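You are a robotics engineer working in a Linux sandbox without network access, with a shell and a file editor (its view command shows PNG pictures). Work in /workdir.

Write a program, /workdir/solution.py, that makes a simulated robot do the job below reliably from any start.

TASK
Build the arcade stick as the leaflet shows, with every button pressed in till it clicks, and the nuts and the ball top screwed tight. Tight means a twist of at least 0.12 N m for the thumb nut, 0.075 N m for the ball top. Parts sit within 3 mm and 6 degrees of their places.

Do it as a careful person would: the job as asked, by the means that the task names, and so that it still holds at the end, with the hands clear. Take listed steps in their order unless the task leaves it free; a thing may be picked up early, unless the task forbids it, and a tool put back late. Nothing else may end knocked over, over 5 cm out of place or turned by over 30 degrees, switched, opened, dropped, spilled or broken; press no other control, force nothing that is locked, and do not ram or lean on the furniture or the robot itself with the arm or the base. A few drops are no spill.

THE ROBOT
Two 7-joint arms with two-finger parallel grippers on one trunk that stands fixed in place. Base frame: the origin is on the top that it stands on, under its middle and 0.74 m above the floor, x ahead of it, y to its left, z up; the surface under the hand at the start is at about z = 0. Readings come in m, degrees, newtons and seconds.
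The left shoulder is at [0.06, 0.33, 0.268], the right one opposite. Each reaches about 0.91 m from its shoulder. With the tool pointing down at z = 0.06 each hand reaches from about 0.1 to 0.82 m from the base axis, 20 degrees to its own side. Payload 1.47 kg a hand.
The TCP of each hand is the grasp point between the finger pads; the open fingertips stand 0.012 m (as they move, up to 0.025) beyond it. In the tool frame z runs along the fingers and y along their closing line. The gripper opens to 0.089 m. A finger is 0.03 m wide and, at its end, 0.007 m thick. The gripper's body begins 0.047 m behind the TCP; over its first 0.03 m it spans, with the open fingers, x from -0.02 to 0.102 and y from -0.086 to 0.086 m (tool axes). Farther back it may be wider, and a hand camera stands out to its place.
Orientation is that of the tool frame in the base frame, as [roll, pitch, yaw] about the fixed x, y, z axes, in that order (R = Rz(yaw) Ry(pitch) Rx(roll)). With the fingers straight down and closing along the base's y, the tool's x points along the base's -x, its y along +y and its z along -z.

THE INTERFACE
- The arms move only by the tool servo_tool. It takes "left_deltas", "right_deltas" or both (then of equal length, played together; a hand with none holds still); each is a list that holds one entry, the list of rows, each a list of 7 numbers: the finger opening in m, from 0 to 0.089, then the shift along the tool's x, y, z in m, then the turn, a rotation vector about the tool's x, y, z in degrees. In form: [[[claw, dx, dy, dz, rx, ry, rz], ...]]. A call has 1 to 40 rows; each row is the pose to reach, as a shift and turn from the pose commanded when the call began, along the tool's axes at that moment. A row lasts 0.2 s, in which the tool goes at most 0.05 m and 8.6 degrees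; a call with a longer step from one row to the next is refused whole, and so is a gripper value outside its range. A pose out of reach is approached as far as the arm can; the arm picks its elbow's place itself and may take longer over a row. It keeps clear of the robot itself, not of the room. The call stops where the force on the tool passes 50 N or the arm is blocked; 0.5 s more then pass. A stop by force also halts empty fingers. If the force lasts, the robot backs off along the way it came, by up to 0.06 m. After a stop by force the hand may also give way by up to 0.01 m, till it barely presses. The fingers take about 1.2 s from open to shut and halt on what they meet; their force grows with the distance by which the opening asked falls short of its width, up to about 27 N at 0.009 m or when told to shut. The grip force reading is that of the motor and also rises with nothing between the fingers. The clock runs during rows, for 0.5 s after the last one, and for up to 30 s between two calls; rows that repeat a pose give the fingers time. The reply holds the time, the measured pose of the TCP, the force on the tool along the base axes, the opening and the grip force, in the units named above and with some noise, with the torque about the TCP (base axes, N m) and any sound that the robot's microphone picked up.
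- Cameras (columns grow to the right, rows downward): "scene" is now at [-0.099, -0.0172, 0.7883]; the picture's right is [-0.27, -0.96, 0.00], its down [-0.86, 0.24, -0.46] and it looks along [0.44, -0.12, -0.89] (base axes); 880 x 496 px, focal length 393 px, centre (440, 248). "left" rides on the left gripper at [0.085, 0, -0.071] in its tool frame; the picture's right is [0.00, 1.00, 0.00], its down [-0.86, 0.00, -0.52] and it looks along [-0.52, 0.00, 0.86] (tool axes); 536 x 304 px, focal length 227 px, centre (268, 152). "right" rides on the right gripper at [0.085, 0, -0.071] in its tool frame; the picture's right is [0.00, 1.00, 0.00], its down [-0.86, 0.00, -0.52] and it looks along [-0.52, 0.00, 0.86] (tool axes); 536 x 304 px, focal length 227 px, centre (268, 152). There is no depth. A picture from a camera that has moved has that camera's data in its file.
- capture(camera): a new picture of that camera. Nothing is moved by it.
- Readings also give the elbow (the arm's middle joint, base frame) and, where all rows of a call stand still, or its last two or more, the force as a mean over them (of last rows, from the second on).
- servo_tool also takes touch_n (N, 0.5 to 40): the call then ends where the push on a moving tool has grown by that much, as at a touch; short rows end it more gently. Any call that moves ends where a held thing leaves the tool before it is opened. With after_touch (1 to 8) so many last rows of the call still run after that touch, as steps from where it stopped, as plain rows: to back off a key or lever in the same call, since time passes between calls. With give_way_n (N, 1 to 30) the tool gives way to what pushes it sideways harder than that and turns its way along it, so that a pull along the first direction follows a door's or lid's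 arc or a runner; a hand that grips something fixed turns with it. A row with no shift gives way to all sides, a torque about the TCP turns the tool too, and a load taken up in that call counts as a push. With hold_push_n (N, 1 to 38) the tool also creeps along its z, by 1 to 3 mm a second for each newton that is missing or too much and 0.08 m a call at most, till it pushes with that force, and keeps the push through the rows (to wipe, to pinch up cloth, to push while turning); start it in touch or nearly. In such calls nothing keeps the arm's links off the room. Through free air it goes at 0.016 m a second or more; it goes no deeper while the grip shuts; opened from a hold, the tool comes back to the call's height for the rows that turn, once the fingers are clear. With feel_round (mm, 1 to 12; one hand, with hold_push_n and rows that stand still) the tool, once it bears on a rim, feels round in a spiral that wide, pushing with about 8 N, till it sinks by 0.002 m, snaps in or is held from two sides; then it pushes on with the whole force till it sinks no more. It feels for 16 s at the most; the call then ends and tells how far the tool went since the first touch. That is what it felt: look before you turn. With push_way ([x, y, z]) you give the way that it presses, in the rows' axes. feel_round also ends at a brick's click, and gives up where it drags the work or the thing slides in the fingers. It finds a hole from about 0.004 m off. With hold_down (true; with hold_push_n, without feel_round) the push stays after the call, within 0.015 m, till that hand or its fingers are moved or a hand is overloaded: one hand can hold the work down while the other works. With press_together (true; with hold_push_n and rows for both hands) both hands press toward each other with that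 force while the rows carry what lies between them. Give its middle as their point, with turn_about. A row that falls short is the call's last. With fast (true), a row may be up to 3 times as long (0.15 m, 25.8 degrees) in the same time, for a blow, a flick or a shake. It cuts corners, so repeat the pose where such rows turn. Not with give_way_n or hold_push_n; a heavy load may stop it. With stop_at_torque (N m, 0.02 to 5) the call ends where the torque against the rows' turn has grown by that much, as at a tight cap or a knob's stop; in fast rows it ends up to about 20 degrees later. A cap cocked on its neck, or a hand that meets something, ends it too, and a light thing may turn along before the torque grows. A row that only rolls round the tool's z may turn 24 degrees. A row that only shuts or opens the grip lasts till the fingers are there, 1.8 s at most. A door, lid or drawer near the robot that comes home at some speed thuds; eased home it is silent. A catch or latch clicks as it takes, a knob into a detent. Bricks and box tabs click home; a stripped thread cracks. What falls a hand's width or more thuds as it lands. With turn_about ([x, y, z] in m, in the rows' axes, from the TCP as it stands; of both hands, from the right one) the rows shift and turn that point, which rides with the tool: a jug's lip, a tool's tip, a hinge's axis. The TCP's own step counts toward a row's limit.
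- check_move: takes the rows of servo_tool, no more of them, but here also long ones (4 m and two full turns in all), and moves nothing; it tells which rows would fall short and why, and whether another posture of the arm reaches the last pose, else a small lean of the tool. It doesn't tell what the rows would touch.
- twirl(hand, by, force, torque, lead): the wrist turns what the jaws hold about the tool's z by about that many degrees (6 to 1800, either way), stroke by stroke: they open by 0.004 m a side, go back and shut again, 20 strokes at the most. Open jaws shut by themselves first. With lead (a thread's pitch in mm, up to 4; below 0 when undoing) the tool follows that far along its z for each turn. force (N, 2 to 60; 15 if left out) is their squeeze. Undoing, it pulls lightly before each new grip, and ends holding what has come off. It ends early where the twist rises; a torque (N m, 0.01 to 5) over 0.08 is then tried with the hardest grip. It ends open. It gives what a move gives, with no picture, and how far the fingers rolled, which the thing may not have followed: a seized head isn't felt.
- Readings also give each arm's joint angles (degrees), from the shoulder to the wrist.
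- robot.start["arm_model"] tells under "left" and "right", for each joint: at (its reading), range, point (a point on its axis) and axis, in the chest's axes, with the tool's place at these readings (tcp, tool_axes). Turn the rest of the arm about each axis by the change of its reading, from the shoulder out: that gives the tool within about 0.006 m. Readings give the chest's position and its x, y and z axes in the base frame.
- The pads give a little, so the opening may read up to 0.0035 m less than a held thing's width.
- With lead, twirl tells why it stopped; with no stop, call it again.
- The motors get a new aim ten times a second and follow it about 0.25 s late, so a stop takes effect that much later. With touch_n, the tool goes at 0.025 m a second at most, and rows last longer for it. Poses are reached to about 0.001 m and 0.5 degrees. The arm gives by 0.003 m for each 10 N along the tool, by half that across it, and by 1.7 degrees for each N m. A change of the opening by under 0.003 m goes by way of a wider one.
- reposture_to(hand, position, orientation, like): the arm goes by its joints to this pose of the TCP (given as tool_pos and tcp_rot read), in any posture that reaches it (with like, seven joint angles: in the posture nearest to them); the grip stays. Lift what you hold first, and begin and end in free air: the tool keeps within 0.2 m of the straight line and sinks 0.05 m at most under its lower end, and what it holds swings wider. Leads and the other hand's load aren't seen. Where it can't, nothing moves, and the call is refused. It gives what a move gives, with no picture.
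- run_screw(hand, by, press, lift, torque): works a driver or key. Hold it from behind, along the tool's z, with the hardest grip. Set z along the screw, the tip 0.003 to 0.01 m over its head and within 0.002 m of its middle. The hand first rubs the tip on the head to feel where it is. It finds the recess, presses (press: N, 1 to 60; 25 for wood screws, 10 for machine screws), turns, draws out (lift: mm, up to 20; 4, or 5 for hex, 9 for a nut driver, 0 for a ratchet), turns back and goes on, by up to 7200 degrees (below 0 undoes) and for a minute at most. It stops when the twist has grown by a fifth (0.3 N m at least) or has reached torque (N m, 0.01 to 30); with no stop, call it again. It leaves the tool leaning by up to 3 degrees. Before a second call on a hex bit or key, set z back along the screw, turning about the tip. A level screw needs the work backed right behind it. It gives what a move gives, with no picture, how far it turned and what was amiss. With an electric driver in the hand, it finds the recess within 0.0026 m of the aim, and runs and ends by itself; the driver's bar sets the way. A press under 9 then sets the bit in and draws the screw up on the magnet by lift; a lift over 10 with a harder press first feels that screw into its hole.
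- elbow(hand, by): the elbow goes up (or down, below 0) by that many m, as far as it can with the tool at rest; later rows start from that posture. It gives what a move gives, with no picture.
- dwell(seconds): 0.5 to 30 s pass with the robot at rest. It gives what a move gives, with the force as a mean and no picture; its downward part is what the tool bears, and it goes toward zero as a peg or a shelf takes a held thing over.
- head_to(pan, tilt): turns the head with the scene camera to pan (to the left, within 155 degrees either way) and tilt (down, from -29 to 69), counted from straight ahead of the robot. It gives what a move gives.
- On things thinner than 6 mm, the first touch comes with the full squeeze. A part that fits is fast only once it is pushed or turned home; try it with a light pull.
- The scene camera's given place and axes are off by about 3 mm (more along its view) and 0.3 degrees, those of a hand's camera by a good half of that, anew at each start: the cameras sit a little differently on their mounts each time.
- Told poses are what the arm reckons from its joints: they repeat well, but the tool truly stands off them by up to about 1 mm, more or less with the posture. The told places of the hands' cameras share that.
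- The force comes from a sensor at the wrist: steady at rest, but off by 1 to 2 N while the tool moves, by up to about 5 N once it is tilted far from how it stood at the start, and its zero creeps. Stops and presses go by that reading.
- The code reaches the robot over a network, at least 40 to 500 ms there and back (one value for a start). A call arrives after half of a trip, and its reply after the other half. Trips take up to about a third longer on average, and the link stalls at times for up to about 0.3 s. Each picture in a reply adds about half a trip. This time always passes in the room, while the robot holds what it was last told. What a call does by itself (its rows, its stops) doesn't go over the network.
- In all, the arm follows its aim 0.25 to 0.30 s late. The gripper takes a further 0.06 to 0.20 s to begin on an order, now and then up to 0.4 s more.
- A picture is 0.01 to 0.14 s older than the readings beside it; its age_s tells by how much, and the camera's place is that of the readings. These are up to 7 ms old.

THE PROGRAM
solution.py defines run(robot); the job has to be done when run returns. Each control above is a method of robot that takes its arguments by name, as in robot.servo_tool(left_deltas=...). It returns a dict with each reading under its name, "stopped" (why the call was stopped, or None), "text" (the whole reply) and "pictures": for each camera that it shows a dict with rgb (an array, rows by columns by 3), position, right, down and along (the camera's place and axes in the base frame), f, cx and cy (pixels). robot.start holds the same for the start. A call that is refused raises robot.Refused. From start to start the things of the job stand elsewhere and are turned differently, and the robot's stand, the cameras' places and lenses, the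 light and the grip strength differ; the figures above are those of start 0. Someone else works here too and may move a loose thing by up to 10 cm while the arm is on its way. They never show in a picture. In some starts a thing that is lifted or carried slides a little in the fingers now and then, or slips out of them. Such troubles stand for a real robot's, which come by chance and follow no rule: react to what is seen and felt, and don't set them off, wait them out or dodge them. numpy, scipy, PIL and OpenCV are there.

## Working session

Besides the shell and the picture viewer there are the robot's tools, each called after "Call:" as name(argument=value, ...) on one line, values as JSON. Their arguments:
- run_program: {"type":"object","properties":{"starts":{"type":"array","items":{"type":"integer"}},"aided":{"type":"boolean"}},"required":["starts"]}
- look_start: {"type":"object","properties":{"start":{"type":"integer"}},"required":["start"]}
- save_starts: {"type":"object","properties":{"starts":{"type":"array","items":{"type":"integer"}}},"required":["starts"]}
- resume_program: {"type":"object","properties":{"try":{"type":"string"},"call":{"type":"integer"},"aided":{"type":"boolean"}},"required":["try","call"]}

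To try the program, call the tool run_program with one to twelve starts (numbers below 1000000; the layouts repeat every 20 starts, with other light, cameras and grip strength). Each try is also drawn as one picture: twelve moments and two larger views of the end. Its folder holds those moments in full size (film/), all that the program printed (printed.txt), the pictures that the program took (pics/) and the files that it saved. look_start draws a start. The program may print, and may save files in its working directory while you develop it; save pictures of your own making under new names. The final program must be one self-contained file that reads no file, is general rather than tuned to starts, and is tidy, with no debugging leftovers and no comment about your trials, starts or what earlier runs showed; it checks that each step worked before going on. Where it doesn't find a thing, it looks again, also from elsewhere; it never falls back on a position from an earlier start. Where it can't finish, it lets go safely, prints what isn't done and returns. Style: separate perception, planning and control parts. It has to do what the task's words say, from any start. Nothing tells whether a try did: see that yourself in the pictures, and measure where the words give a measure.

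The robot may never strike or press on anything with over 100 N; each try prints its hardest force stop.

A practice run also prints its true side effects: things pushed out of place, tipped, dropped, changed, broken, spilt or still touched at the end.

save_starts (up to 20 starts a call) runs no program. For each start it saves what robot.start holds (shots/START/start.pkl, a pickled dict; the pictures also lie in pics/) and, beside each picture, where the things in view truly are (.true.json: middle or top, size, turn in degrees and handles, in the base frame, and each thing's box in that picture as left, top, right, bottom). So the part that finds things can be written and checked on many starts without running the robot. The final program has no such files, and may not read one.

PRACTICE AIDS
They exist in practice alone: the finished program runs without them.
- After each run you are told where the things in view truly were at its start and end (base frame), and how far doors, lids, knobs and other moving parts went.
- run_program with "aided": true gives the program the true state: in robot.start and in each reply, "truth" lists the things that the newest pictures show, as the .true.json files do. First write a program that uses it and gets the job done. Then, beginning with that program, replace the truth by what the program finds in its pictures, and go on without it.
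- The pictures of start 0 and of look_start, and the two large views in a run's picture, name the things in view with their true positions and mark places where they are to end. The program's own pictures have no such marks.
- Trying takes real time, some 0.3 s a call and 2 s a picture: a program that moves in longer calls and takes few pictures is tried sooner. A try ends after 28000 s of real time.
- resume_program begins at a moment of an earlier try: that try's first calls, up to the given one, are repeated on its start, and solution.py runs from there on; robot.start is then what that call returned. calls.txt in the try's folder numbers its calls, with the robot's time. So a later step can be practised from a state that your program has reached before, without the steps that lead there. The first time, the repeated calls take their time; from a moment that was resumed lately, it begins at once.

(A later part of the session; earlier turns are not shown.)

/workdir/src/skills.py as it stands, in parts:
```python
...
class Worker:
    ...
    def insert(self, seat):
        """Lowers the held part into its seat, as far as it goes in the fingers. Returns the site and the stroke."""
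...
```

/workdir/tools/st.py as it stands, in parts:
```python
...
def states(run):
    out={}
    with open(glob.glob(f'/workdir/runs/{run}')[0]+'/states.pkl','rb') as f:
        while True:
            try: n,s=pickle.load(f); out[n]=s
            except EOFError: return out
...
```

```bash
cd /workdir; cat src/scene.py
```

```text
from finders import *
# ============================================================================
# Perception: what is known of the scene
# ============================================================================

CASE_FLOOR = 0.008
PANEL_LEVEL = CASE.height + PANEL.height
KIT_BORDER = 0.35
ARM_FOOT = Solid(np.array([0.06, -0.33]), 0.009, 0.063)


@dataclass(eq=False)
class Part:
    """A loose part; `merit` tells how sure the find is, and `grain` is the size of a pixel in the picture that showed it.

    A `fallen` one was fitted from several sides, and may lie any way and at any height.
    """
    kind: Kind
    pose: Pose
    merit: float
    grain: float
    fallen: bool = False

    @property
    def standing(self):
        return self.pose.tilt < 0.1

    @property
    def turn_shows(self):
        """Whether a turn about the vertical changes how the part looks and is to be taken."""
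        return bool(self.kind.symmetry) or self.kind is not BALL and abs(self.pose.R[2, 2]) < 0.95

    def solids(self):
        if self.standing:
            return solids_of(self.kind, self.pose)
        points = corners(self.kind, self.pose)
        centre, size, yaw = cv2.minAreaRect(points[:, :2].astype(np.float32))
        return [Solid(np.array(centre), points[:, 2].max(), 0.005, np.array(size) / 2 - 0.005, yaw)]


def solid_of(kind, pose):
    return Solid(pose.p, pose.p[2] + kind.height, kind.radius, kind.half, pose.yaw)


def solids_of(kind, pose):
    if kind in BUTTONS:
        return [Solid(pose.p, pose.p[2] + 0.024, kind.radius), Solid(pose.p, pose.p[2] + kind.height, kind.radius - 0.004)]
    return [solid_of(kind, pose)] + [Solid(pose.p, pose.p[2] + 0.083, 0.005)] * (kind is LEVER)


def stand_under(kind, pose):
    """The wooden stand that the panel or the washer lies on."""
    if kind is WASHER:
        return [Solid(pose.p, 0.014, 0.014)]
    rails = [Solid(pose((u, 0, 0)), 0.012, 0.002, (0.004, 0.05), pose.yaw) for u in (-0.062, 0.062)]
    return rails + [Solid(pose.p, 0.004, 0.0, (0.062, 0.008), pose.yaw)]


class Scene:
    """The room, the case with what is mounted in it (kind and pose in the case's frame), and the loose parts.

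    `homes` are the poses in which parts were taken from their stands. Of the `upset` kinds, a part has been out of hand,
    so a new find need not stand upright. `decoys` are patches of colour (kind and place) that turned out to be no part.
    `shaft_shift` is how far the lever's shaft stands off its place, in the case's axes.
    """

    def __init__(self, room):
        self.room = room
        self.case = None
        self.mounted = []
        self.loose = []
        self.homes = {}
        self.upset = set()
        self.decoys = []
        self.shaft_shift = np.zeros(3)

    def missing(self, kind):
        return kind.count - sum(other is kind for other, _ in self.mounted)

    @property
    def closed(self):
        return not self.missing(PANEL)

    def solids(self, without=None):
        """Everything on the table that the hand has to keep clear of."""
        if self.case is None:
            return [Solid(np.zeros(2), 0.09, half=(1, 1))]
        on_kit = without is not None and without.fallen and self.foreign(without.pose.p)
        solids = [Solid(np.array([0, self.case.p[1] + KIT_BORDER + 0.52]), 0.065 * (not on_kit), half=(1, 0.5)), ARM_FOOT]
        if not self.closed:
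            for u, v, half in ((106, 0, (4, 75)), (-106, 0, (4, 75)), (0, 71, (110, 4)), (0, -71, (110, 4))):
                solids.append(Solid(self.case((u * MM, v * MM, 0)), CASE.height, 0, np.array(half) * MM, self.case.yaw))
        solids += [Solid(self.case(np.r_[stud * MM, 0]), 0.063, 0.003) for stud in STUDS]
        solids += [solid for kind, pose in self.homes.items() for solid in stand_under(kind, pose)]
        solids += [solid for kind, seat in self.mounted for solid in solids_of(kind, self.case @ seat)]
        solids += [solid for part in self.loose if part is not without for solid in part.solids()]
        if without is not None and without.fallen:
            foot = corners(without.kind, without.pose)[:, 2].min()
            solids = [solid for solid in solids if solid.top > foot + 0.004 or solid.plan_distance(without.pose.p) > 0]
        return solids

    def floor_at(self, points):
        """The height of the table, or of the case's floor or the panel, at these places."""
        return (solid_of(CASE, self.case).plan_distance(points) < 0) * (PANEL_LEVEL if self.closed else CASE_FLOOR)

    def likely(self, points):
        """How likely a loose part stands at these places: not at all in fixed things, less so among the neighbouring kit."""
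        ground = points * (1, 1, 0)
        free = (self.room.distance(ground) > 0.003) & (norm(ground - (0.015, 0, 0)) > 0.075)
        for solid in [solid_of(CASE, self.case), ARM_FOOT] + [part.solids()[0] for part in self.of_kind(PANEL)]:
            free &= solid.plan_distance(points) > 0.003
        return free * np.where(self.foreign(points), 0.6, 1.0)

    def foreign(self, points):
        return points[..., 1] > self.case.p[1] + KIT_BORDER

    def behind_case(self, point, eye):
        """Whether the case hides the table under this point from `eye`."""
        depth = solid_of(CASE, self.case).distance(np.linspace(point * (1, 1, 0), eye, 60))
        return bool(depth[0] > 0 > depth.min())

    def in_plain_view(self, picture, part):
        corners = part.pose(np.vstack(part.kind.shape.pieces)[::5])
        ray = np.linspace(part.pose.raised(0.7 * part.kind.height).p, picture.eye, 40)
        blockers = self.solids(without=part) + [solid_of(CASE, self.case)]
        return picture.sees(corners).mean() > 0.85 and all(solid.distance(ray).min() > 0.002 for solid in blockers)

    def update(self, picture, held=None):
        """Brings the loose parts up to date with what the picture shows."""
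        if held is not PANEL and PANEL not in self.upset:
            self._update_panel(picture)
        fallen = [corners(part.kind, part.pose) for part in self.loose if part.fallen]
        picture = picture.without([self.case(PANEL_PRINT[0] + CASE.height * UP), *fallen])
        found = [Part(kind, fit.pose, merit(kind, fit) * fit.seen ** 0.3 - 0.3 * self.foreign(fit.pose.p), picture.pixel_size(fit.pose.p))
                 for kind, fit in find_parts(picture, [kind for kind in LOOSE_KINDS if self.missing(kind)], self.likely)]
        found = [new for new in found if new.kind not in self.upset
                 or any(norm(new.pose.p - part.pose.p) < 0.012 for part in self.of_kind(new.kind) if not part.fallen)]
        for part in [part for part in self.loose if part.kind is not PANEL and not part.fallen]:
            rivals = [new for new in found if overlap(new.kind, new.pose, part.kind, part.pose)]
            grain = picture.pixel_size(part.pose.p)
            if rivals:
                moved = rivals[0].kind is part.kind and norm(rivals[0].pose.p - part.pose.p) > 0.008 and rivals[0].merit > 0.85
                keep = self._worth(part) > max(map(self._worth, rivals)) and not (moved and grain < 1.5 * part.grain)
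                found = [new for new in found if not (keep and new in rivals)]
            else:
                doubted = grain < 0.75 * part.grain or colour_share(picture, part.kind.shape, part.pose, part.kind.colours) < 0.04
                keep = not (doubted and self.in_plain_view(picture, part))
            if not keep:
                self.loose.remove(part)
        self.loose += found
        for kind in LOOSE_KINDS:
            ranked, wanted = self.of_kind(kind), self.missing(kind) - (held is kind)
            for spare in ranked[wanted:]:
                if spare.merit <= 0.8 or any(norm(spare.pose.p - part.pose.p) < 0.03 for part in ranked[:wanted]):
                    self.loose.remove(spare)

    def confirm(self, picture, part):
        """Takes in a close picture of a part; returns the part as it shows there, or None if it has gone."""
        kind = part.kind
        self.update(picture)
        if part.fallen:
            return self._confirm_fallen(picture, part)
        there = [other for other in self.loose if overlap(other.kind, other.pose, kind, part.pose)]
        same = [other for other in there if other.kind is kind and norm(other.pose.p - part.pose.p) < 0.012]
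        if there and not same:
            return None
        fit = refine([picture], kind.shape, (same or [part])[0].pose, SLIDE_AND_TURN if kind.symmetry else SLIDE, (5, 2.5, 1.5, 1.5))
        self.loose = [other for other in self.loose if other not in same]
        if merit(kind, fit) < (0.5 if same else 0.8):
            return None
        self.loose.append(Part(kind, fit.pose, merit(kind, fit), picture.pixel_size(fit.pose.p)))
        return self.loose[-1]

    def _confirm_fallen(self, picture, part):
        self.loose.remove(part)
        fit = refine([picture], ALL_ROUND[part.kind], part.pose, SLIDE_AND_TURN if part.turn_shows else SLIDE, (4, 2.5, 1.5, 1.5))
        log('   fallen seen', (fit.pose.p - part.pose.p) / MM, round(fit.quality, 2), round(fit.seen, 2))  # DEV
        if fit.quality < 0.35:
            return None
        part.pose = fit.pose
        self.loose.append(part)
        return part

    def lacking(self, kind):
        """Whether fewer parts of this kind have been found than are still to be mounted."""
        return len(self.of_kind(kind)) < self.missing(kind)

    def past_known(self, picture, kind):
        """The picture without the parts that are accounted for, to seek one of this kind in."""
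        known = [corners(part.kind, part.pose) for part in self.loose if part.merit > 0.8 and part.kind is not PANEL or part.kind is kind]
        return picture.without(known + [piece for other in self.mounted if other[0] is not PANEL for piece in self.showing(*other)])

    def strays(self, picture, kind, near=None):
        """The places where the picture seems to show a further part of this kind, in any stance; the likeliest first.

        A part that was lost `near` some place has most likely stayed close to it.
        """
        def prior(points):
            return 1.0 if near is None else 1 / (1 + (norm((points - near)[..., :2]) / 0.15) ** 2)

        picture = self.past_known(picture, kind)
        fits = [fit for _, fit in find_parts(picture, [kind] * (kind is not PANEL), lambda points: self.likely(points) * prior(points))]
        for floor in {0.0, float(self.floor_at(self.case.p))}:
            level = floor + (0.025 if kind in (PANEL, LEVER) else min(kind.height / 2, 0.015))
            colour, cells = colour_from_above([picture], level, kind.colours), table_grid(level)
            colour *= (self.floor_at(cells) == floor) * (self.room.distance(cells) > 0.005) * (ARM_FOOT.plan_distance(cells) > 0)
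            answer = cv2.filter2D(colour, -1, colour_filter(kind))
            places = peaks(answer * (answer > 0.08) * prior(cells), 0, 0.03, 3 if kind.symmetry else 5)
            fits += [fit_fallen([picture], kind, place + level * UP, floor) for place in places]
        fits = [fit for fit in fits if fit.quality > (0.55 if kind is WASHER else 0.35) and self.room.distance(fit.pose(patch_of(kind))) > 0
                and colour_share(picture, ALL_ROUND[kind], fit.pose, kind.colours) > least_colour(kind)]
        fits.sort(key=lambda fit: -fit.quality * fit.seen ** 0.5 * prior(fit.pose.p))
        log('   strays', kind.name, [(*(f.pose.p / MM).round().astype(int).tolist(), round(f.pose.tilt), round(float(f.quality), 2), round(f.seen, 2)) for f in fits[:4]])  # DEV
        return [fit.pose(patch_of(kind)) for fit in fits]

    def is_decoy(self, kind, place):
        return any(other is kind and norm(decoy[:2] - place[:2]) < 0.012 for other, decoy in self.decoys)

    def identify(self, pictures, kind, place):
        """Takes in close pictures of a stray patch; returns whether it is a part of this kind."""
        pictures, floor = [self.past_known(picture, kind) for picture in pictures], float(self.floor_at(place))
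        fit = fit_fallen(pictures, kind, place, floor) if pictures else Fit(Pose(), 0.0, 0.0)
        log('   identify', kind.name, fit.pose.p / MM, 'axis', fit.pose.R[:, 2], round(fit.pose.tilt, 1), round(fit.quality, 2), round(fit.seen, 2))  # DEV
        vivid = kind in VIVID and all(colour_share(picture, ALL_ROUND[kind], fit.pose, kind.colours) > 0.6 for picture in pictures)
        if fit.quality < (0.33 if vivid else 0.46) or fit.seen < 0.4:
            self.decoys.append((kind, place))
            return False
        pose = fit.pose
        if pose.tilt < (3 if kind is PANEL else 12):
            pose = upright(pose.p, pose.yaw)
            pose = pose.raised(floor - pose.p[2]) if pose.p[2] < floor + 0.003 else pose
        self.loose = [part for part in self.loose if part.merit > 0.8 or norm(part.pose.p[:2] - place[:2]) > 0.025]
        self.loose.append(Part(kind, pose, 2.0, 0.001, fallen=True))
        return True

    @staticmethod
    def _worth(part):
        return part.merit - 0.3 * np.log2(part.grain)

    def _update_panel(self, picture):
        for part in self.candidates(PANEL):
            fit = refine([picture], PANEL.shape, part.pose, SLIDE_AND_TURN, (4, 2.5, 1.5))
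            if fit.seen > 0.45 and fit.quality < 0.3:
                self.loose.remove(part)
            elif fit.seen > 0.45:
                part.pose = fit.pose
        if not self.closed and not self.candidates(PANEL):
            self.add_panel(find_panel([picture]))

    def add_panel(self, fit):
        if fit is not None:
            self.loose = [part for part in self.loose if part.kind is not PANEL] + [Part(PANEL, fit.pose, fit.quality, 0.001)]

    def take(self, part):
        """Notes that a part has been lifted; its stand stays."""
        self.loose = [other for other in self.loose if other is not part]
        if part.kind in STAND_HEIGHT and part.pose.p[2] > 0.005 and not part.fallen:
            self.homes[part.kind] = part.pose

    def of_kind(self, kind):
        return sorted((part for part in self.loose if part.kind is kind), key=lambda part: -part.merit)

    def candidates(self, kind):
        """The loose parts that may be of this kind, the likeliest first; from afar, the ball looks like an orange button."""
        alike = [part for part in self.loose if {part.kind, kind} == {ORANGE, BALL} and part.grain > 0.001]
        return self.of_kind(kind) + sorted(alike, key=lambda part: part.merit)

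    def track_case(self, picture):
        """Fits the case, or the panel on it, to the picture; returns whether that worked."""
        hidden = [piece for kind, seat in self.mounted if kind is not PANEL for piece in self.showing(kind, seat)]
        picture = picture.without(hidden)
        shape = PANEL.shape.placed(Pose(CASE.height * UP)) if self.closed else CASE.shape
        fit = refine([picture], shape, self.case, SLIDE_AND_TURN, (3.5, 2.5, 1.5, 1.5), count=400, trust=6)
        log('   case', fit.pose.p[:2] / MM, round(fit.pose.yaw, 2), round(fit.quality, 2), round(fit.seen, 2))  # DEV
        if fit.quality < 0.35 or fit.seen < 0.12:
            return False
        self.case = fit.pose
        return True

    def track_shaft(self, picture):
        """Measures where the shaft with its sleeve stands; the lever unit has some play in its brackets."""
        place = self.case @ Pose(np.r_[LEVER_AT * MM, 0])
        fit = refine([picture], SLEEVED_SHAFT, search([picture], SLEEVED_SHAFT, place, 0.003, 0.0005), SLIDE, (1.5, 1.5))
        log('   shaft', (fit.pose.p - place.p) / MM, round(fit.quality, 2))  # DEV
        if fit.quality > 0.38:
            self.shaft_shift = place.inverse()(fit.pose.p)

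    def refind_case(self, picture):
        """Looks for the case anywhere in the picture; returns whether it is there."""
        fit = find_panel([picture], CASE.height) if self.closed else find_case([picture])
        if fit is not None:
            self.case = upright(fit.pose.p * (1, 1, 0), fit.pose.yaw)
        return fit is not None

    def locate(self, picture, kind, seat):
        """Where the picture shows a part of this kind, if that is about at `seat`; else None."""
        if kind is PANEL:
            return self._locate_panel(picture, seat)
        shape = Shape(self.showing(kind, seat), kind.shape.contrast)
        picture = picture.without([piece for other in self.mounted if other[0] is SLEEVE and kind is WASHER for piece in self.showing(*other)])
        fit = refine([picture], shape, Pose(), SLIDE, (4, 2.5, 1.5))
        coloured = colour_share(picture, shape, fit.pose, kind.colours)
        log('   sits', kind.name, fit.pose.p[:2] / MM, round(fit.quality, 2), round(fit.seen, 2), 'colour', round(coloured, 2))  # DEV
        play = 0.004 if kind in (SLEEVE, WASHER, BALL) else 0.0028
        if fit.quality > 0.4 and norm(fit.pose.p) < play and (kind not in (TEAL, ORANGE) or coloured > 0.3):
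            return fit.pose @ self.case @ seat
        return None

    def _locate_panel(self, picture, seat):
        """The panel lies this low over the case only with the studs in its holes, so it also tells where the case stands."""
        start = search([picture], PANEL.shape, self.case @ seat, 0.008, 0.001, count=200)
        fit = refine([picture], PANEL.shape, start, SLIDE_AND_TURN, (4, 2.5, 1.5), count=400)
        log('   sits panel', (fit.pose.p - (self.case @ seat).p) / MM, round(fit.quality, 2), round(fit.seen, 2))  # DEV
        if fit.quality < 0.58:
            return None
        self.case = fit.pose @ seat.inverse()
        return fit.pose

    def showing(self, kind, seat):
        """The pieces of a mounted part that are not under the panel."""
        floor = PANEL_LEVEL if self.closed else 0.0
        pieces = [piece for piece in kind.shape.placed(self.case @ seat).pieces if piece[:, 2].max() > floor]
        return [np.maximum(piece, (-np.inf, -np.inf, floor)) for piece in pieces]
```

```bash
cd /workdir; cat src/planning.py; cat tools/st.py; cat exp/drops.py
```

```text
from scene import *
# ============================================================================
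# Planning: postures and routes
# ============================================================================

@dataclass
class Site:
    """A planned visit: the posture at the hover point, the tool poses there and at the work, and the line between them."""
    q: np.ndarray
    hover: Pose
    work: Pose
    way_up: np.ndarray
    cost: float


class Planner:
    """Chooses postures and joint-space routes for one arm that keep clear of the room, the things and the robot.

    It avoids the `shunned` postures, where the arm was held up, and the `bumped` tool poses, where the hand met something unseen.
    """

    LINK_MARGIN = (0.014, 0.045)
    PALM_MARGIN = (0.004, 0.025)
    FINGER_MARGIN = (0.0005, 0.008)
    TRAVEL_MARGIN = (0.012, 0.03)
    SELF_MARGIN = (0.022, 0.034)
    LINK_FLOOR = 0.09
    ELBOW_SWING = (85.0, 65.0)
    STRAIGHT_WRIST = 15.0
    CLUTTER_HEIGHT = 0.03
    LIMIT_MARGIN = np.array([8, 8, 8, 3, 8, 8, 10])

    def __init__(self, kin, scene, rest_of_robot):
        self.kin = kin
        self.scene = scene
        self.rest_of_robot = rest_of_robot
        self.shunned = []
        self.bumped = []
        self.random = np.random.default_rng(0)

    def slack(self, q, width, solids, load=None, travelling=False):
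        """Clearance of postures `q`: below 0 is too close, 1 or more is ample. The robot takes no posture with the elbow down."""
        fingers = finger_spheres(width)
        hand = np.vstack([PALM_SPHERES, fingers] + ([] if load is None else [load]))
        centres, radii = self.kin.spheres(q, hand)
        n_links, n_palm = len(self.kin.link_of), len(PALM_SPHERES)
        link_of = np.r_[self.kin.link_of, np.full(len(hand), 6)]
        margin = np.array([self.LINK_MARGIN] * n_links + [self.PALM_MARGIN] * n_palm
                          + [self.FINGER_MARGIN] * (len(hand) - n_palm))
        margin[link_of == 5] = (0.01, 0.03)
        if travelling:
            margin = np.maximum(margin, self.TRAVEL_MARGIN)
        gap = self.scene.room.distance(centres)
        floor = np.select([link_of == 0, link_of < 6], [-1.0, self.LINK_FLOOR], self.CLUTTER_HEIGHT if travelling else -0.01)
        floor[n_links:n_links + n_palm] = self.CLUTTER_HEIGHT if travelling else 0.01
        gap = np.minimum(gap, centres[..., 2] - floor)
        hand_centres = centres[..., n_links:, :]
        low, high = hand_centres.reshape(-1, 3).min(0), hand_centres.reshape(-1, 3).max(0)
        for solid in solids:
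            reach = norm(np.array(solid.half)) + solid.radius + 0.06
            if solid.top > low[2] - 0.06 and norm(solid.centre[:2] - np.clip(solid.centre[:2], low[:2], high[:2])) < reach:
                gap[..., n_links:] = np.minimum(gap[..., n_links:], solid.distance(hand_centres))
        slack = ((gap - radii - margin[:, 0]) / (margin[:, 1] - margin[:, 0]))[..., link_of > 0].min(-1)

        others = np.vstack([self.rest_of_robot, self.kin.foot_guard])
        gaps = [self._gap(centres[..., link_of > 0, :], radii[link_of > 0], others[:, :3], others[:, 3])]
        for near, far in ((link_of <= 1, link_of >= 4), (link_of == 1, link_of == 3), (link_of == 2, link_of >= 5), (link_of == 3, link_of == 6)):
            gaps.append(self._gap(centres[..., near, :], radii[near], centres[..., far, :], radii[far]))
        own = (np.min(gaps, 0) - self.SELF_MARGIN[0]) / (self.SELF_MARGIN[1] - self.SELF_MARGIN[0])
        elbow = (self.kin.elbow_swing(q) - self.ELBOW_SWING[0]) / (self.ELBOW_SWING[1] - self.ELBOW_SWING[0])
        return np.min([slack, own, elbow], 0)

    @staticmethod
    def _gap(a, ra, b, rb):
        a, b = a.astype(np.float32), b.astype(np.float32)
        square = np.sum(a * a, -1)[..., None] + np.sum(b * b, -1)[..., None, :] - 2 * a @ np.swapaxes(b, -1, -2)
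        return (np.sqrt(np.maximum(square, 0)) - (ra[:, None] + rb).astype(np.float32)).min((-1, -2))

    def strain(self, q):
        """Penalty for postures near the joint limits or a singularity, with the wrist bent back or the elbow swung out."""
        near_limit = np.maximum(1 - self.kin.limit_gap(q) / (3 * self.LIMIT_MARGIN), 0) ** 2
        J = self.kin.jacobian(q) * np.array([1, 1, 1, 0.25, 0.25, 0.25])[:, None]
        weakest = np.sqrt(np.maximum(np.linalg.eigvalsh(J @ np.swapaxes(J, -1, -2))[..., 0], 0))
        axes, origins = self.kin.frames(q)
        swing, behind = axes[3][..., 2, 1], np.maximum(-0.15 - origins[3][..., 0], 0)
        bent_back = q[..., 5] < self.STRAIGHT_WRIST
        return (4 * near_limit.sum(-1) + 8 * np.maximum(1 - weakest / 0.07, 0) ** 2 + 3 * swing ** 2 + 25 * behind + 4 * bent_back
                + np.maximum(np.abs(q[..., 1]) - 60, 0) / 5 + np.maximum(8 - np.abs(q[..., 1]), 0) / 5)

    def sites(self, options, now, width, solids, rise, load=None, spin=0.0, slanted=False):
        """Yields ways to work at one of `options` (pose, extra cost), coming down from `rise` above it; good ones first.

        With `spin`, the tool must also be free to roll that many degrees to either side.
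        With `slanted`, it comes down on a line that leans half as much as the tool.
        """
        ways_up = np.array([UP - slanted * pose.R[:, 2] for pose, _ in options])
        ways_up /= ways_up[:, 2:]
        batches = [self.kin.postures(pose) for pose, _ in options]
        q = np.concatenate(batches)
        which = np.concatenate([np.full(len(b), k) for k, b in enumerate(batches)])
        fits = (self.kin.limit_gap(q) > self.LIMIT_MARGIN + spin * np.eye(7)[6]).all(1)
        q, which = q[fits], which[fits]
        if not len(q):
            return
        cost = self.strain(q) + np.array([extra + 12 * self._bumps_at(pose) for pose, extra in options])[which]
        for posture in self.shunned:
            cost += 20 * (np.abs(q - posture)[:, :6].max(1) < 20)
        if now is not None:
            cost += np.abs(q - now)[:, :6].max(1) / 50 + np.abs(q - now)[:, 6] / 150
        slack = np.concatenate([self.slack(chunk, width, solids) for chunk in np.array_split(q, len(q) // 300 + 1)])
        order = np.argsort(np.where(slack > 0, cost + self._crowding(slack), np.inf))[:(slack > 0).sum()]
        for first in range(0, min(len(order), 900), 60):
            batch = order[first:first + 60]
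            hovers, extra = self._approaches(q[batch], width, solids, rise * ways_up[which[batch]], load, spin)
            for k in np.argsort(cost[batch] + extra)[:min(np.isfinite(extra).sum(), 4)]:
                work, way_up = options[which[batch[k]]][0], ways_up[which[batch[k]]]
                yield Site(hovers[k], work.shifted(rise * way_up), work, way_up, float(cost[batch[k]] + extra[k]))

    def _bumps_at(self, tool):
        return sum(norm(tool.p - other.p) < 0.015 and abs(tool.R[:, 1] @ other.R[:, 1]) > 0.8 for other in self.bumped)

    def can_sink(self, q, shift, way_up, width, solids):
        """Whether the tool can go on from posture `q` by `shift`, sideways first and then down."""
        down = shift[2] * way_up
        above = self.kin.follow(q, shift - down, steps=1)[-1]
        return self.slack(self.kin.follow(above, down, steps=5), width, solids).min() > -0.15

    def _approaches(self, q, width, solids, rise, load, spin):
        """The hover postures that lead down to `q`, and their extra costs; infinite where the way isn't free."""
        path = self.kin.follow(q, rise, steps=5)
        rolls = [self.kin.follow(q, np.zeros(3), way * spin * UP, steps=int(spin / 20) + 1) for way in (1, -1) if spin]
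        checked = np.concatenate([path, *rolls])
        slack = np.minimum(self.slack(checked, width, solids).min(0), self.slack(path[-1], width, solids, load, True) + 0.01)
        ends = self.kin.frames(path[[0, -1]])[1][6]
        fits = (self.kin.limit_gap(checked) > self.LIMIT_MARGIN / 2).all((0, 2)) & (norm(ends[1] - ends[0] - rise) < 0.004)
        return path[-1], np.where(fits & (slack > 0), self._crowding(slack) + self.strain(path[-1]) / 2, np.inf)

    @staticmethod
    def _crowding(slack):
        return 8 * np.maximum(1 - slack, 0) ** 2

    def route(self, start, goal, width, solids, load=None):
        """Postures to pass through on the way from `start` to `goal`, or None."""
        def slack(q):
            return self.slack(q, width, solids, load, travelling=True)

        ends = np.array([start, goal])
        allowed = np.minimum(slack(ends) - 0.05, 0)

        def clear(a, b):
            line = np.linspace(a, b, int(np.abs(b - a).max() / 2.5) + 2)
            near_end = np.abs(line[:, None] - ends).max(-1) < 25
            need = np.where(near_end, allowed, 0).min(1)
            coarse = slice(len(line) // 8, None, len(line) // 4 + 1)
            return bool((slack(line[coarse]) >= need[coarse]).all() and (slack(line) >= need).all())

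        if clear(start, goal):
            return self._split([start, goal])
        lifted = [self.kin.follow(ends, h * UP)[-1] for h in (0.06, 0.14)]
        middle = [(pair[0] + pair[1]) / 2 for pair in lifted]
        for spread in (12, 30, 60):
            blend = self.random.random((150, 1))
            vias = lifted[0][0] * blend + lifted[0][1] * (1 - blend) + self.random.normal(0, spread, (150, 7))
            vias = np.vstack(middle + lifted + [vias])
            vias = vias[(self.kin.limit_gap(vias) > self.LIMIT_MARGIN / 2).all(1)]
            vias = vias[slack(vias) > 0.3]
            length = norm(vias - start) + norm(vias - goal) + 150 * (1 + self.kin.frames(vias)[0][6][:, 2, 2])
            vias = vias[np.argsort(length)[:30]]
            from_start, to_goal = [], []
            for via in vias:
                first, second = clear(start, via), clear(via, goal)
                if first and second:
                    return self._split([start, via, goal])
                from_start += [via] * first
                to_goal += [via] * second
            for a, b in sorted(itertools.product(from_start, to_goal), key=lambda ab: norm(ab[0] - ab[1]))[:40]:
                if clear(a, b):
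                    return self._split([start, a, b, goal])
        return None

    def _split(self, postures):
        """Cuts the legs that the robot would refuse: where the tool strays, and long ones with the wrist bent back."""
        result = []
        for a, b in zip(postures, postures[1:]):
            track = self.kin.frames(np.linspace(a, b, 15))[1][6]
            strays = norm(track - np.linspace(track[0], track[-1], 15)).max() > 0.14
            sinks = track[:, 2].min() < min(track[0, 2], track[-1, 2]) - 0.03
            awkward = min(a[5], b[5]) < self.STRAIGHT_WRIST and np.abs(b - a)[:6].max() > 40
            result += self._split([a, (a + b) / 2, b]) if strays or sinks or awkward else [b]
        return result


import sys,os; sys.path.insert(0,'/workdir/tools'); sys.path.insert(0,'/workdir/src'); os.chdir('/tmp')
from vis import draw,save,loadpic,glob,time
from job import *
import pickle,functools
np.set_printoptions(precision=2,suppress=True,linewidth=190)
KN={k.name:k for k in LOOSE_KINDS+[PANEL,CASE]}
@functools.lru_cache(None)
def states(run):
    out={}
    with open(glob.glob(f'/workdir/runs/{run}')[0]+'/states.pkl','rb') as f:
        while True:
            try: n,s=pickle.load(f); out[n]=s
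            except EOFError: return out
def get(run,n,corr=None):
    S=states(run); s=S[n]; r=s['reply']
    files=sorted(glob.glob(f'/workdir/runs/{run}/pics/*_right.png'),key=lambda f:int(os.path.basename(f).split('_')[0]))
    files=files[len(files)-len(S):]; f=files[sorted(S).index(n)]
    tool=Pose(r['right_tool_pos'],Rotation.from_euler('xyz',r['right_tcp_rot'],degrees=True).as_matrix())
    p=Picture(loadpic(f),S[max(S)]['correction'] if corr is None else corr,np.vstack([s['rest'],s['spheres']]),[tool(x) for x in finger_pieces(r['right_width'])])
    sc=Scene(Room(*s['room'])); sc.case=s['case'] and Pose(*s['case']); sc.mounted=[(KN[k],Pose(x)) for k,x in s['mounted']]
    sc.loose=[Part(KN[a[0]],Pose(a[1],a[2]),*a[3:]) for a in s['loose']]; sc.homes={KN[k]:Pose(a,b) for k,a,b in s.get('homes',[])}; sc.upset={KN[k] for k in s.get('upset',[])}; p.truth=s.get('truth') or r.get('truth')
    p.scene,p.tool,p.reply,p.file,p.n,p.run=sc,tool,r,f,n,run; p.load=s['load'] and Load(KN[s['load'][0]],Pose(*s['load'][1:]),tool)
    return p
def planner(p):
    st=pickle.load(open('/workdir/shots/0/start.pkl','rb'))
    K=Kinematics(st['arm_model']['right'],np.array(p.reply['chest position'])); return Planner(K,p.scene,states(p.run)[p.n]['rest'])
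TIME_CAP=2100; Job.PATIENCE=300.
def run(robot):
    job=Job(robot); job.park_idle_arm(); job.persist(job.survey); w=job.worker; arm=job.arm; sc=job.scene
    rng=np.random.default_rng(int(abs(sc.case.p[1]+sc.loose[3].pose.p[0])*10000)+SEED); armed=[None]; original=Worker.rise_to; travel=Worker.travel
    def let_go(self,top):
        kind=self.load.kind; shut=arm.opening; a=rng.uniform(0,6.28); lean=rng.uniform(0,5 if kind is PANEL else 14)
        arm.move(Pose(top.p,rot_vec(lean*np.array([np.cos(a),np.sin(a),0]))@top.R))
        arm.move(arm.aim.raised(.012),step=.004,opening=arm.width+.006); arm.grip(shut); arm.move(top.raised(.012))
        log('DROPPED',kind.name,armed[0],top.p/MM,round(lean)); armed[0]=None
        self.check(None)
    def rise_to(self,height,way_up=UP):
        if armed[0]=='lift' and self.load is not None:
            top=arm.aim.shifted(rng.uniform(.45,1)*(height-arm.aim.p[2])*way_up); arm.move(top,step=.025); let_go(self,top)
        return original(self,height,way_up)
    def travel2(self,site,route):
        if armed[0]=='travel' and self.load is not None:
            for q in route[:-1]: self.go_by_joints(q)
            self.go_by_joints(arm.q+(route[-1]-arm.q)*rng.uniform(.2,1)); let_go(self,arm.aim)
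        return travel(self,site,route)
    Worker.rise_to=rise_to; Worker.travel=travel2; Worker.screw=lambda self,kind,pose,stroke:(self.release(.009))
    for k,(kind,spot) in enumerate(STEPS):
        log('STEP',kind.name,spot,job.link.calls,job.link.reply['time']); armed[0]=rng.choice(['lift','travel']) if k in DROP else None
        seat=seat_at(kind,spot)
        if kind in THREADS: seat=entry_to(kind,seat); HANDLING[kind].seat=HANDLING[kind].enters
        try: job.persist(job.mount,kind,seat)
        except (Trouble,robot.Refused) as e:
            log('GAVE UP',kind.name,e); print('gave up',kind.name,e)
            if kind is PANEL: return
            if w.load: w.release(.01)
            w.rise_to(.17); w.lost_at=None
            sc.mounted.append((kind,seat))
SEED=0; DROP=[0,1,2,3,6,7,11,13,16,17,18]
```

```bash
cd /workdir; sed -n 712,775p runs/040_start121/log.txt | cut -c1-190; grep -n "force on the tool passed\|passe[sd] 50\|too high\|709 " runs/040_start121/log.txt | head
```

```text
     # 923 dwell 1632.9 ['stops so far: 1, the hardest at 50 N'] [-0.4 -0.6 -0.3]
  picture 924 1632.9 [ 312.3 -205.2  124.7] [ 24. -29.   3. 162.   2.  47. 130.]
   case [ 264.03 -179.59] -90.71 0.85 0.49
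   sits white button [-0.6   0.15] 0.51 1.0 colour 0.53
     # 925 servo_tool 1634.4 ['stops so far: 1, the hardest at 50 N'] [-0.1 -0.5 -0.2]
STEP white button [58 50] 925 1634.4
     # 926 reposture_to 1636.6 ['stops so far: 1, the hardest at 50 N'] [-0.2 -0.4 -0.4]
     # 927 dwell 1637.8 ['stops so far: 1, the hardest at 50 N'] [-0.4 -0.8 -0.3]
  picture 928 1637.8 [314.1  62.9 186. ] [ 14.  -6.  52. 135. -36.  42.  92.]
   strays white button [(370, 370, 12, 88, 0.48, 0.97), (300, 250, 26, 127, 0.47, 1.0), (370, 364, 12, 88, 0.45, 1.0), (222, 324, 8, 48, 0.4, 1.0)]
     # 929 reposture_to 1644.8 ['stops so far: 1, the hardest at 50 N'] [-0.2 -0.4  0. ]
     # 930 servo_tool 1647.0 ['stops so far: 1, the hardest at 50 N'] [-0.3 -0.6 -0.4]
     # 931 dwell 1648.2 ['stops so far: 1, the hardest at 50 N'] [ 0.  -0.7 -0.4]
  picture 932 1648.2 [351.2 362.7 118. ] [68. 54. -1. 58. -1. 53.  8.]
     # 933 reposture_to 1650.7 ['stops so far: 1, the hardest at 50 N'] [-0.3 -0.5 -0.5]
     # 934 dwell 1651.9 ['stops so far: 1, the hardest at 50 N'] [-0.5 -0.4 -0.1]
  picture 935 1651.9 [359.  261.4  89.8] [62. 46.  2. 72. -2. 62. 64.]
     # 936 reposture_to 1655.5 ['stops so far: 1, the hardest at 50 N'] [-0.3 -0.6 -0.3]
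     # 937 dwell 1656.7 ['stops so far: 1, the hardest at 50 N'] [-0.2 -0.5 -0.4]
  picture 938 1656.7 [264.8 311.4  89.7] [ 73.  49.  -1.  67.   1.  63. 132.]
   identify white button [305.8  406.88  24.21] axis [ 0.71  0.03 -0.71] 135.1 0.36 0.72
     # 939 reposture_to 1661.1 ['stops so far: 1, the hardest at 50 N'] [-0.6 -0.6  0.3]
     # 940 dwell 1662.3 ['stops so far: 1, the hardest at 50 N'] [-0.3 -0.5 -0.2]
  picture 941 1662.3 [308.7 220.8 120.3] [ 61.  32.   6.  91.  -4.  57. 128.]
     # 942 reposture_to 1665.7 ['stops so far: 1, the hardest at 50 N'] [-0.4 -0.2 -0.2]
     # 943 dwell 1666.8 ['stops so far: 1, the hardest at 50 N'] [-0.5 -0.2 -0.5]
  picture 944 1666.8 [316.1 248.  120.8] [65. 37.  1. 82. -1. 60. 36.]
     # 945 reposture_to 1670.1 ['stops so far: 1, the hardest at 50 N'] [-0.2 -0.6 -0.2]
     # 946 dwell 1671.3 ['stops so far: 1, the hardest at 50 N'] [-0.4 -0.6 -0.3]
  picture 947 1671.3 [289.2 255.5 120. ] [ 69.  37.  -0.  83.   0.  60. -51.]
   identify white button [269.04 230.03  11.78] axis [ 0.05 -0.85  0.53] 58.1 0.34 1.0
     # 948 servo_tool 1675.7 ['stops so far: 1, the hardest at 50 N'] [-0.3 -0.6 -0.3]
     # 949 reposture_to 1679.2 ['stops so far: 1, the hardest at 50 N'] [-0.4 -0.2 -0.4]
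     # 950 dwell 1680.5 ['stops so far: 1, the hardest at 50 N'] [-0.3 -0.2 -0.7]
  picture 951 1680.5 [ 314.2 -171.5  185.6] [ 38. -53.   6. 174. -26.  38.  59.]
   strays white button [(340, -140, 64, 87, 0.52, 0.65), (246, -104, 13, 87, 0.44, 0.7), (266, -121, 64, 89, 0.45, 0.67), (245, -104, 12, 88, 0.45, 0.64)]
     # 952 reposture_to 1687.0 ['stops so far: 1, the hardest at 50 N'] [-0.2 -0.5 -0.2]
     # 953 servo_tool 1689.1 ['stops so far: 1, the hardest at 50 N'] [-0.6 -0.3 -0.1]
     # 954 dwell 1690.3 ['stops so far: 1, the hardest at 50 N'] [-0.5 -0.3 -0.3]
  picture 955 1690.3 [ 343.3 -149.7  168. ] [ 25. -22.   7. 149.   3.  53.  60.]
     # 956 reposture_to 1694.1 ['stops so far: 1, the hardest at 50 N'] [-0.4 -0.6 -0.1]
     # 957 dwell 1695.3 ['stops so far: 1, the hardest at 50 N'] [-0.3 -0.5 -0.3]
  picture 958 1695.3 [ 335.5 -122.8  168.3] [ 35. -20.   2. 147.   1.  53. -24.]
     # 959 reposture_to 1698.9 ['stops so far: 1, the hardest at 50 N'] [-0.5 -0.3 -0.3]
     # 960 dwell 1700.1 ['stops so far: 1, the hardest at 50 N'] [-0.4 -0.4 -0.5]
  picture 961 1700.1 [ 308.4 -130.3  168. ] [  38.  -26.    1.  152.    1.   54. -112.]
   identify white button [ 331.62 -121.89   59.91] axis [0.28 0.68 0.67] 47.6 0.2 0.96
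     # 962 reposture_to 1705.5 ['stops so far: 1, the hardest at 50 N'] [-0.3 -0.4 -0.4]
     # 963 dwell 1706.7 ['stops so far: 1, the hardest at 50 N'] [-0.3 -0.2 -0.4]
  picture 964 1706.7 [224.8 -80.5 117.1] [ 51. -24.   6. 160.   3.  44. -96.]
     # 965 reposture_to 1710.9 ['stops so far: 1, the hardest at 50 N'] [-0.9 -0.4 -0.4]
     # 966 dwell 1712.1 ['stops so far: 1, the hardest at 50 N'] [-0.8 -0.5 -0.4]
  picture 967 1712.1 [252.6 -73.3 116.6] [ 50. -19.   3. 156.   2.  43.  -8.]
     # 968 reposture_to 1716.3 ['stops so far: 1, the hardest at 50 N'] [-0.5 -0.3 -0.2]
     # 969 dwell 1717.5 ['stops so far: 1, the hardest at 50 N'] [-0.4 -0.2 -0.2]
  picture 970 1717.5 [ 252.  -107.6  117. ] [ 45. -25.   5. 161.   3.  44. 107.]
   identify white button [ 242.01 -105.13   77.42] axis [ 0.59  0.41 -0.69] 133.8 0.28 0.88
     # 971 servo_tool 1722.0 ['stops so far: 1, the hardest at 50 N'] [-0.5 -0.5 -0.4]
     # 972 reposture_to 1725.4 ['stops so far: 1, the hardest at 50 N'] [-0.5 -0.2 -0.4]
     # 973 dwell 1726.6 ['stops so far: 1, the hardest at 50 N'] [-0.6 -0.4 -0.3]
  picture 974 1726.6 [ 366.8 -406.5  187.8] [  3. -43. -20. 162. -14.  44.  -5.]
   strays white button [(235, -159, 57, 42, 0.51, 0.91), (185, -74, 8, 42, 0.49, 1.0), (184, -75, 8, 41, 0.49, 1.0), (238, -156, 59, 42, 0.48, 0.98)]
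     # 975 reposture_to 1733.3 ['stops so far: 1, the hardest at 50 N'] [-0.6 -0.5 -0.3]
     # 976 servo_tool 1735.4 ['stops so far: 1, the hardest at 50 N'] [-0.4 -0.6 -0.4]
420:     # 709 servo_tool 1271.1 ['heard: snap', 'stops so far: 1, the hardest at 50 N', 'stopped in row 4 (right hand): the force on the tool passed its limit at 50 N (the readings are from after the stop)'] [-0.1 -0.5  0. ]
```

```bash
cd /workdir; cat src/robot_model.py | head -90; cat tools/build.py
```

```text
from geometry import *
# ============================================================================
# The robot's build
# ============================================================================

FULL_OPEN = 0.089
FINGER_HALF_WIDTH = 0.015
CAMERA_IN_TOOL = Pose([0.085, 0.0, -0.071], [[0, -0.8567, -0.5158], [1, 0, 0], [0, -0.5158, 0.8567]])


def fingertip(width):
    """How far the fingertips stand beyond the TCP at this opening."""
    return np.sqrt(0.055 ** 2 - (width / 2 - 0.0095) ** 2) - 0.0305


def sphere_chain(a, b, radius):
    """Rows of x, y, z, radius (m) that fill a capsule given in mm."""
    a, b = np.array(a, float), np.array(b, float)
    steps = np.linspace(0, 1, int(np.ceil(norm(b - a) / radius)) + 1)[:, None]
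    return np.c_[a + steps * (b - a), np.full(len(steps), radius)] * MM


def finger_spheres(width):
    half, tip = width / 2 / MM, fingertip(width) / MM
    rows = []
    for side in (1, -1):
        rows += [(x, side * (half + 3.3), tip - z, 3.6) for x in (-12, -4, 4, 12) for z in (3.6, 12)]
        rows += [(x, side * (half + 6), tip - z, 7) for x in (-7, 7) for z in (17, 31)]
        rows += [(0, side * (half + y), tip - z, 14) for y, z in ((8, 46), (22, 59), (34, 68))]
    return np.array(rows) * MM


PALM_SPHERES = np.array([
    (0, -30, -68, 25), (0, 0, -68, 25), (0, 30, -68, 25), (0, -20, -100, 34), (0, 20, -100, 34), (0, 0, -135, 46),
    (0, 0, -170, 50), (-38, 0, -100, 29), (62, 0, -105, 14), (92, 0, -82, 22)]) * MM

LINK_CAPSULES = [
    (0, (0, 0, -180), (0, 0, -20), 52), (0, (0, -10, 0), (0, 68, 0), 52),
    (1, (0, 70, 40), (0, 70, 115), 48), (1, (0, 20, 125), (0, 0, 190), 48),
    (2, (0, 5, 235), (20, 10, 280), 47), (2, (52, 19, 293), (52, -20, 293), 52),
    (3, (0, -70, 0), (-5, -72, 8), 52), (3, (-35, -85, 40), (-80, -84, 85), 39), (3, (-80, -50, 98), (-80, 0, 100), 47),
    (3, (-79, 0, 140), (-78, 0, 180), 44),
    (4, (0, 0, -150), (0, -30, -112), 40), (4, (0, -56, -78), (0, -56, -40), 31), (4, (0, 0, 0), (0, -50, 0), 41),
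    (5, (0, 19, 0), (-78, 2, -4), 41), (5, (-40, 0, 28), (-76, 0, 52), 40)]

HEAD_POLE = np.vstack([sphere_chain((0, 0, 10), (0, 0, 30), 62), sphere_chain((0, 0, 105), (58, 0, 105), 30),
                       sphere_chain((0, 0, 130), (-160, 0, 740), 28), sphere_chain((-125, 0, 830), (-125, 0, 831), 100)])


class Kinematics:
    """One arm: its frames for given joint angles, and its postures for a given tool pose."""

    UPPER = np.array([0.0525, 0.0, 0.293])
    FORE = np.array([-0.0775, 0.0, 0.3425])
    HAND = np.array([-0.076, 0.0, 0.247])

    def __init__(self, model, chest):
        self.shoulder = np.array(model['point'][0]) + chest
        odd = np.sign(model['axis'][0][2])
        self.sign = np.array([odd, 1, odd, 1, odd, 1, odd])
        self.low, self.high = np.array(model['range'], float).T
        chains = [(link, sphere_chain(a, b, r) * (1, odd, 1, 1)) for link, a, b, r in LINK_CAPSULES]
        self.links = [np.vstack([c for link, c in chains if link == k]) for k in range(6)]
        self.link_of = np.concatenate([np.full(len(s), k) for k, s in enumerate(self.links)])
        self.foot_guard = np.r_[self.shoulder + (0.014, 0, -0.208), 0.049]

    def frames(self, q):
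        """Axes and origins of the seven links; the last is the tool."""
        a = np.asarray(q, float) * self.sign
        axes = [rot_z(a[..., 0])]
        for j in range(1, 7):
            axes.append(axes[-1] @ (rot_y(a[..., j]) if j % 2 else rot_z(a[..., j] + (180 if j == 6 else 0))))
        shoulder = np.broadcast_to(self.shoulder, a.shape[:-1] + (3,))
        elbow = shoulder + axes[2] @ self.UPPER
        wrist = elbow + axes[3] @ self.FORE
        return axes, [shoulder, shoulder, shoulder, elbow, wrist, wrist, wrist + axes[5] @ self.HAND]

    def tool(self, q):
        axes, origins = self.frames(q)
        return Pose(origins[6], axes[6])

    def spheres(self, q, hand):
        """Centres and radii of the spheres round the links, followed by those of `hand` (tool frame)."""
        axes, origins = self.frames(q)
        groups = self.links + [hand]
        centres = [s[:, :3] @ np.swapaxes(R, -1, -2) + o[..., None, :] for s, R, o in zip(groups, axes, origins)]
        return np.concatenate(centres, -2), np.concatenate([s[:, 3] for s in groups])

    def jacobian(self, q):
        axes, origins = self.frames(q)
"""build.py [dev] : concatenates src into solution.py; without 'dev' strips the DEV lines."""
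import sys,re
dev='dev' in sys.argv
order='geometry robot_model parts vision finders scene planning grasps control skills job'.split()
head='"""Builds the arcade stick with the right arm, guided by its hand camera and its sense of touch."""\n'
out=[]
for name in order:
    lines=open(f'/workdir/src/{name}.py').read().split('\n')
    lines=[l for l in lines if not re.match(r'from (%s) import \*'%'|'.join(order),l)]
    if not dev: lines=[l for l in lines if not l.rstrip().endswith('# DEV')]
    out.append('\n'.join(lines).strip('\n'))
text=head+'\n\n\n'.join(out)+'\n'
for a in sys.argv[1:]:
    if a.endswith('.py'): text+='\n\n'+open(a).read()
compile(text,'solution.py','exec')
open('/workdir/solution.py','w').write(text); print(len(text.split('\n')),'lines')
```

```bash
cd /workdir; sed -n 395,428p runs/040_start121/log.txt | cut -c1-190; echo ...; grep -n "STEP\|DROPPED\|GAVE\|TROUBLE" runs/040_start121/log.txt | cut -c1-150; grep -n "white button [0-9]" runs/040_start121/log.txt | head -3
```

```text
   fallen seen [0.73 1.49 0.  ] 0.5 1.0
   seen [ 413.52 -375.49   14.17] -0.0 2.0 TRUE [416, -362, 16] yaw 164.0 tilt 84 z [-0.005, 0.037]
   grip 0.0328 [0.42 0.36 0.12]
  picture 674 1209.6 [ 435.1 -223.   125.3] [ 62.  12. -22. 131. -46.  71. 142.]
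     # 676 servo_tool 1214.0 ['stopped in row 4 touch'] [-0.4  0.   0.5]
   set down [ 439.66 -239.9     1.63] 0 53 fall 1.6
SEEK orange button [ 439.66 -239.9 ] 678
  picture 682 1223.4 [ 403.8 -239.8  184.8] [ 20. -38.  -5. 169. -30.  21.  40.]
   strays orange button [(439, -240, 0, 0, 0.65, 1.0), (439, -240, -4, 0, 0.52, 1.0)]
  picture 685 1230.1 [ 427.8 -258.9  120. ] [ 15.  -8.  -4. 146.  -1.  43. 131.]
  picture 688 1238.8 [ 420.4 -228.8  120.1] [  30.   -9.  -14.  146.   -3.   43. -132.]
  picture 691 1243.4 [ 449.7 -221.3  119.8] [ 24.  -3.  -8. 140.  -0.  43. -44.]
   identify orange button [ 439.1  -240.6    -0.39] axis [0.   0.02 1.  ] 1.4 0.64 1.0
    TRUE [439, -239, 14] yaw 3.0 tilt 0 z [0.0, 0.029]
 approach orange button [ 439.1 -240.6    0. ]  0 0.6 0.0328 0.014
  picture 695 1249.2 [ 439.5 -240.7  134.8] [ 38.  -8. -24. 142.  -4.  46. -44.]
   fallen seen [0.03 0.4  0.  ] 0.61 1.0
   seen [ 439.13 -240.2     0.  ] 0.0 2.0 TRUE [439, -239, 14] yaw 3.0 tilt 0 z [0.0, 0.029]
   grip 0.0323 [ 0.07 -0.    1.03]
 hover orange button 6.2 0.0
  picture 702 1260.3 [ 235.2 -218.9  170.7] [ 11. -60.  21. 168.  19.  71.   1.]
      held0 [ 0.31 -0.88  0.  ] 0.76 slid [ 0.25 -0.9  -0.07] 0.76
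   held [0.08 0.93 0.  ] [ 235.53 -219.71  129.6 ] -45.4 lean 0.1 0.76 0.84 TRUE [236, -218, 145] yaw -42.0 tilt 0 z [0.13, 0.159]
   case [ 263.19 -179.95] -90.66 0.89 0.61
   left -0.6 [-0.2  -0.19] TRUE [235, -219, 58] yaw -42.0 tilt 0 z [0.044, 0.073]
     # 709 servo_tool 1271.1 ['heard: snap', 'stops so far: 1, the hardest at 50 N', 'stopped in row 4 (right hand): the force on the tool passed its limit at 50 N (the readings are from aft
   press 7 1 2.1
     # 710 servo_tool 1272.2 ['stops so far: 1, the hardest at 50 N'] [ 0.  -0.5  0.1]
     # 711 servo_tool 1273.3 ['stops so far: 1, the hardest at 50 N'] [-0.1 -0.5 -0.2]
     # 712 dwell 1274.5 ['stops so far: 1, the hardest at 50 N'] [-0.3 -0.6 -0.1]
  picture 713 1274.5 [ 234.2 -219.5  124.6] [ 13. -56.  23. 174.  22.  61.   2.]
   case [ 263.36 -179.89] -90.64 0.82 0.55
   sits orange button [-0.07  0.25] 0.63 1.0 colour 0.89
     # 714 servo_tool 1276.2 ['stops so far: 1, the hardest at 50 N'] [-0.3 -0.4  0.3]
...
22:STEP lever unit [-58  -6] 36 63.2
27:DROPPED lever unit lift [427.67 136.56 129.6 ] 13
28:TROUBLE the lever unit slipped out of the fingers 49
53:STEP encoder board [40 30] 81 147.2
59:DROPPED encoder board travel [ 335.13 -200.29  152.99] 12
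60:TROUBLE the encoder board slipped out of the fingers 95
93:STEP panel (0, 0) 132 242.6
98:DROPPED panel lift [195.53  71.56 129.99] 2
99:TROUBLE the panel slipped out of the fingers 145
127:STEP thumb nut [-98  63] 182 335.8
133:DROPPED thumb nut travel [ 151.32 -124.59  145.46] 9
134:TROUBLE the thumb nut slipped out of the fingers 196
158:STEP thumb nut [98 63] 229 423.4
174:STEP thumb nut [ 98 -63] 248 453.0
192:STEP thumb nut [-98 -63] 272 494.6
206:TROUBLE no thumb nut is to be seen within reach 313
220:TROUBLE no thumb nut is to be seen within reach 351
234:TROUBLE no thumb nut is to be seen within reach 389
248:TROUBLE no thumb nut is to be seen within reach 427
249:GAVE UP thumb nut no thumb nut is to be seen within reach
250:STEP teal button [2 2] 427 795.0
255:DROPPED teal button lift [ 182.39 -437.4    86.97] 5
256:TROUBLE the teal button slipped out of the fingers 440
297:STEP teal button [40 10] 505 925.2
329:STEP teal button [78  6] 556 1009.7
345:STEP orange button [  2 -36] 579 1040.9
361:STEP orange button [ 40 -28] 606 1081.9
367:DROPPED orange button travel [ 264.66 -445.25  142.35] 6
368:TROUBLE the orange button slipped out of the fingers 620
429:STEP orange button [ 78 -32] 714 1276.2
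530:STEP white button [-8 50] 786 1390.3
550:DROPPED white button travel [ 264.08 -368.62  138.24] 11
552:TROUBLE the white button slipped out of the fingers 803
682:STEP white button [25 50] 902 1603.3
717:STEP white button [58 50] 925 1634.4
900:TROUBLE a step makes no headway 1086
901:GAVE UP white button a step makes no headway
903:STEP shaft sleeve [-58  -6] 1087 1953.7
921:DROPPED shaft sleeve travel [ 409.05 -236.72  159.83] 10
923:TROUBLE the shaft sleeve slipped out of the fingers 1101
18:   white button 3 [(413, -35, np.float64(0.93)), (104, -425, np.float64(0.93)), (225, -344, np.float64(0.87))]
659: hover white button 2.3 0.0
694: hover white button 2.6 0.0
```

```bash
cd /workdir; cat > /tmp/a.py <<'E'
import sys; sys.path.insert(0,'/workdir/tools')
from st import *
S=states('040_start121')
prev=None
for n,s in S.items():
    w=[(tuple((a[1][:2]*1000).round().astype(int)),round(a[3],2),round(a[4]*1000,2)) for a in s['loose'] if a[0]=='white button']
    w=[(int(a[0][0]),int(a[0][1]),float(a[1])) for a in w]
    key=sorted((a[0]//10,a[1]//10) for a in w)
    if key!=prev: print(n,w, s['upset'])
    prev=key
E
python3 /tmp/a.py; cat runs/040_start121/printed.txt | tail -5; ls runs/040_start121
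```

```text
5 [] []
40 [(413, -35, 0.93), (104, -425, 0.93), (225, -344, 0.87)] []
493 [(414, -37, 0.95), (224, -345, 1.01)] ['encoder board', 'panel', 'lever unit', 'thumb nut', 'teal button']
646 [(414, -37, 0.95), (224, -345, 1.01), (104, -425, 1.01)] ['encoder board', 'panel', 'lever unit', 'orange button', 'thumb nut', 'teal button']
674 [(414, -37, 0.95), (224, -345, 1.01)] ['encoder board', 'panel', 'lever unit', 'orange button', 'thumb nut', 'teal button']
808 [(414, -37, 0.95)] ['encoder board', 'white button', 'panel', 'lever unit', 'orange button', 'thumb nut', 'teal button']
855 [(414, -37, 0.95), (104, -425, 2.0)] ['encoder board', 'white button', 'panel', 'lever unit', 'orange button', 'thumb nut', 'teal button']
862 [(414, -37, 0.95)] ['encoder board', 'white button', 'panel', 'lever unit', 'orange button', 'thumb nut', 'teal button']
883 [(414, -37, 0.95), (304, -435, 2.0)] ['encoder board', 'white button', 'panel', 'lever unit', 'orange button', 'thumb nut', 'teal button']
890 [(414, -37, 0.95)] ['encoder board', 'white button', 'panel', 'lever unit', 'orange button', 'thumb nut', 'teal button']
913 [] ['encoder board', 'white button', 'panel', 'lever unit', 'orange button', 'thumb nut', 'teal button']
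    ~~~~~~~~~~~~~~^^^^^^^^^^^^^^^^^^^^^^
  File "solution.py", line 1799, in call
    if self.reply['time'] > TIME_CAP: raise SystemError('time cap')  # DEV
                                      ^^^^^^^^^^^^^^^^^^^^^^^^^^^^^
SystemError: time cap
calls.txt
film
film.png
log.txt
pics
printed.txt
solution.py
states.pkl
```

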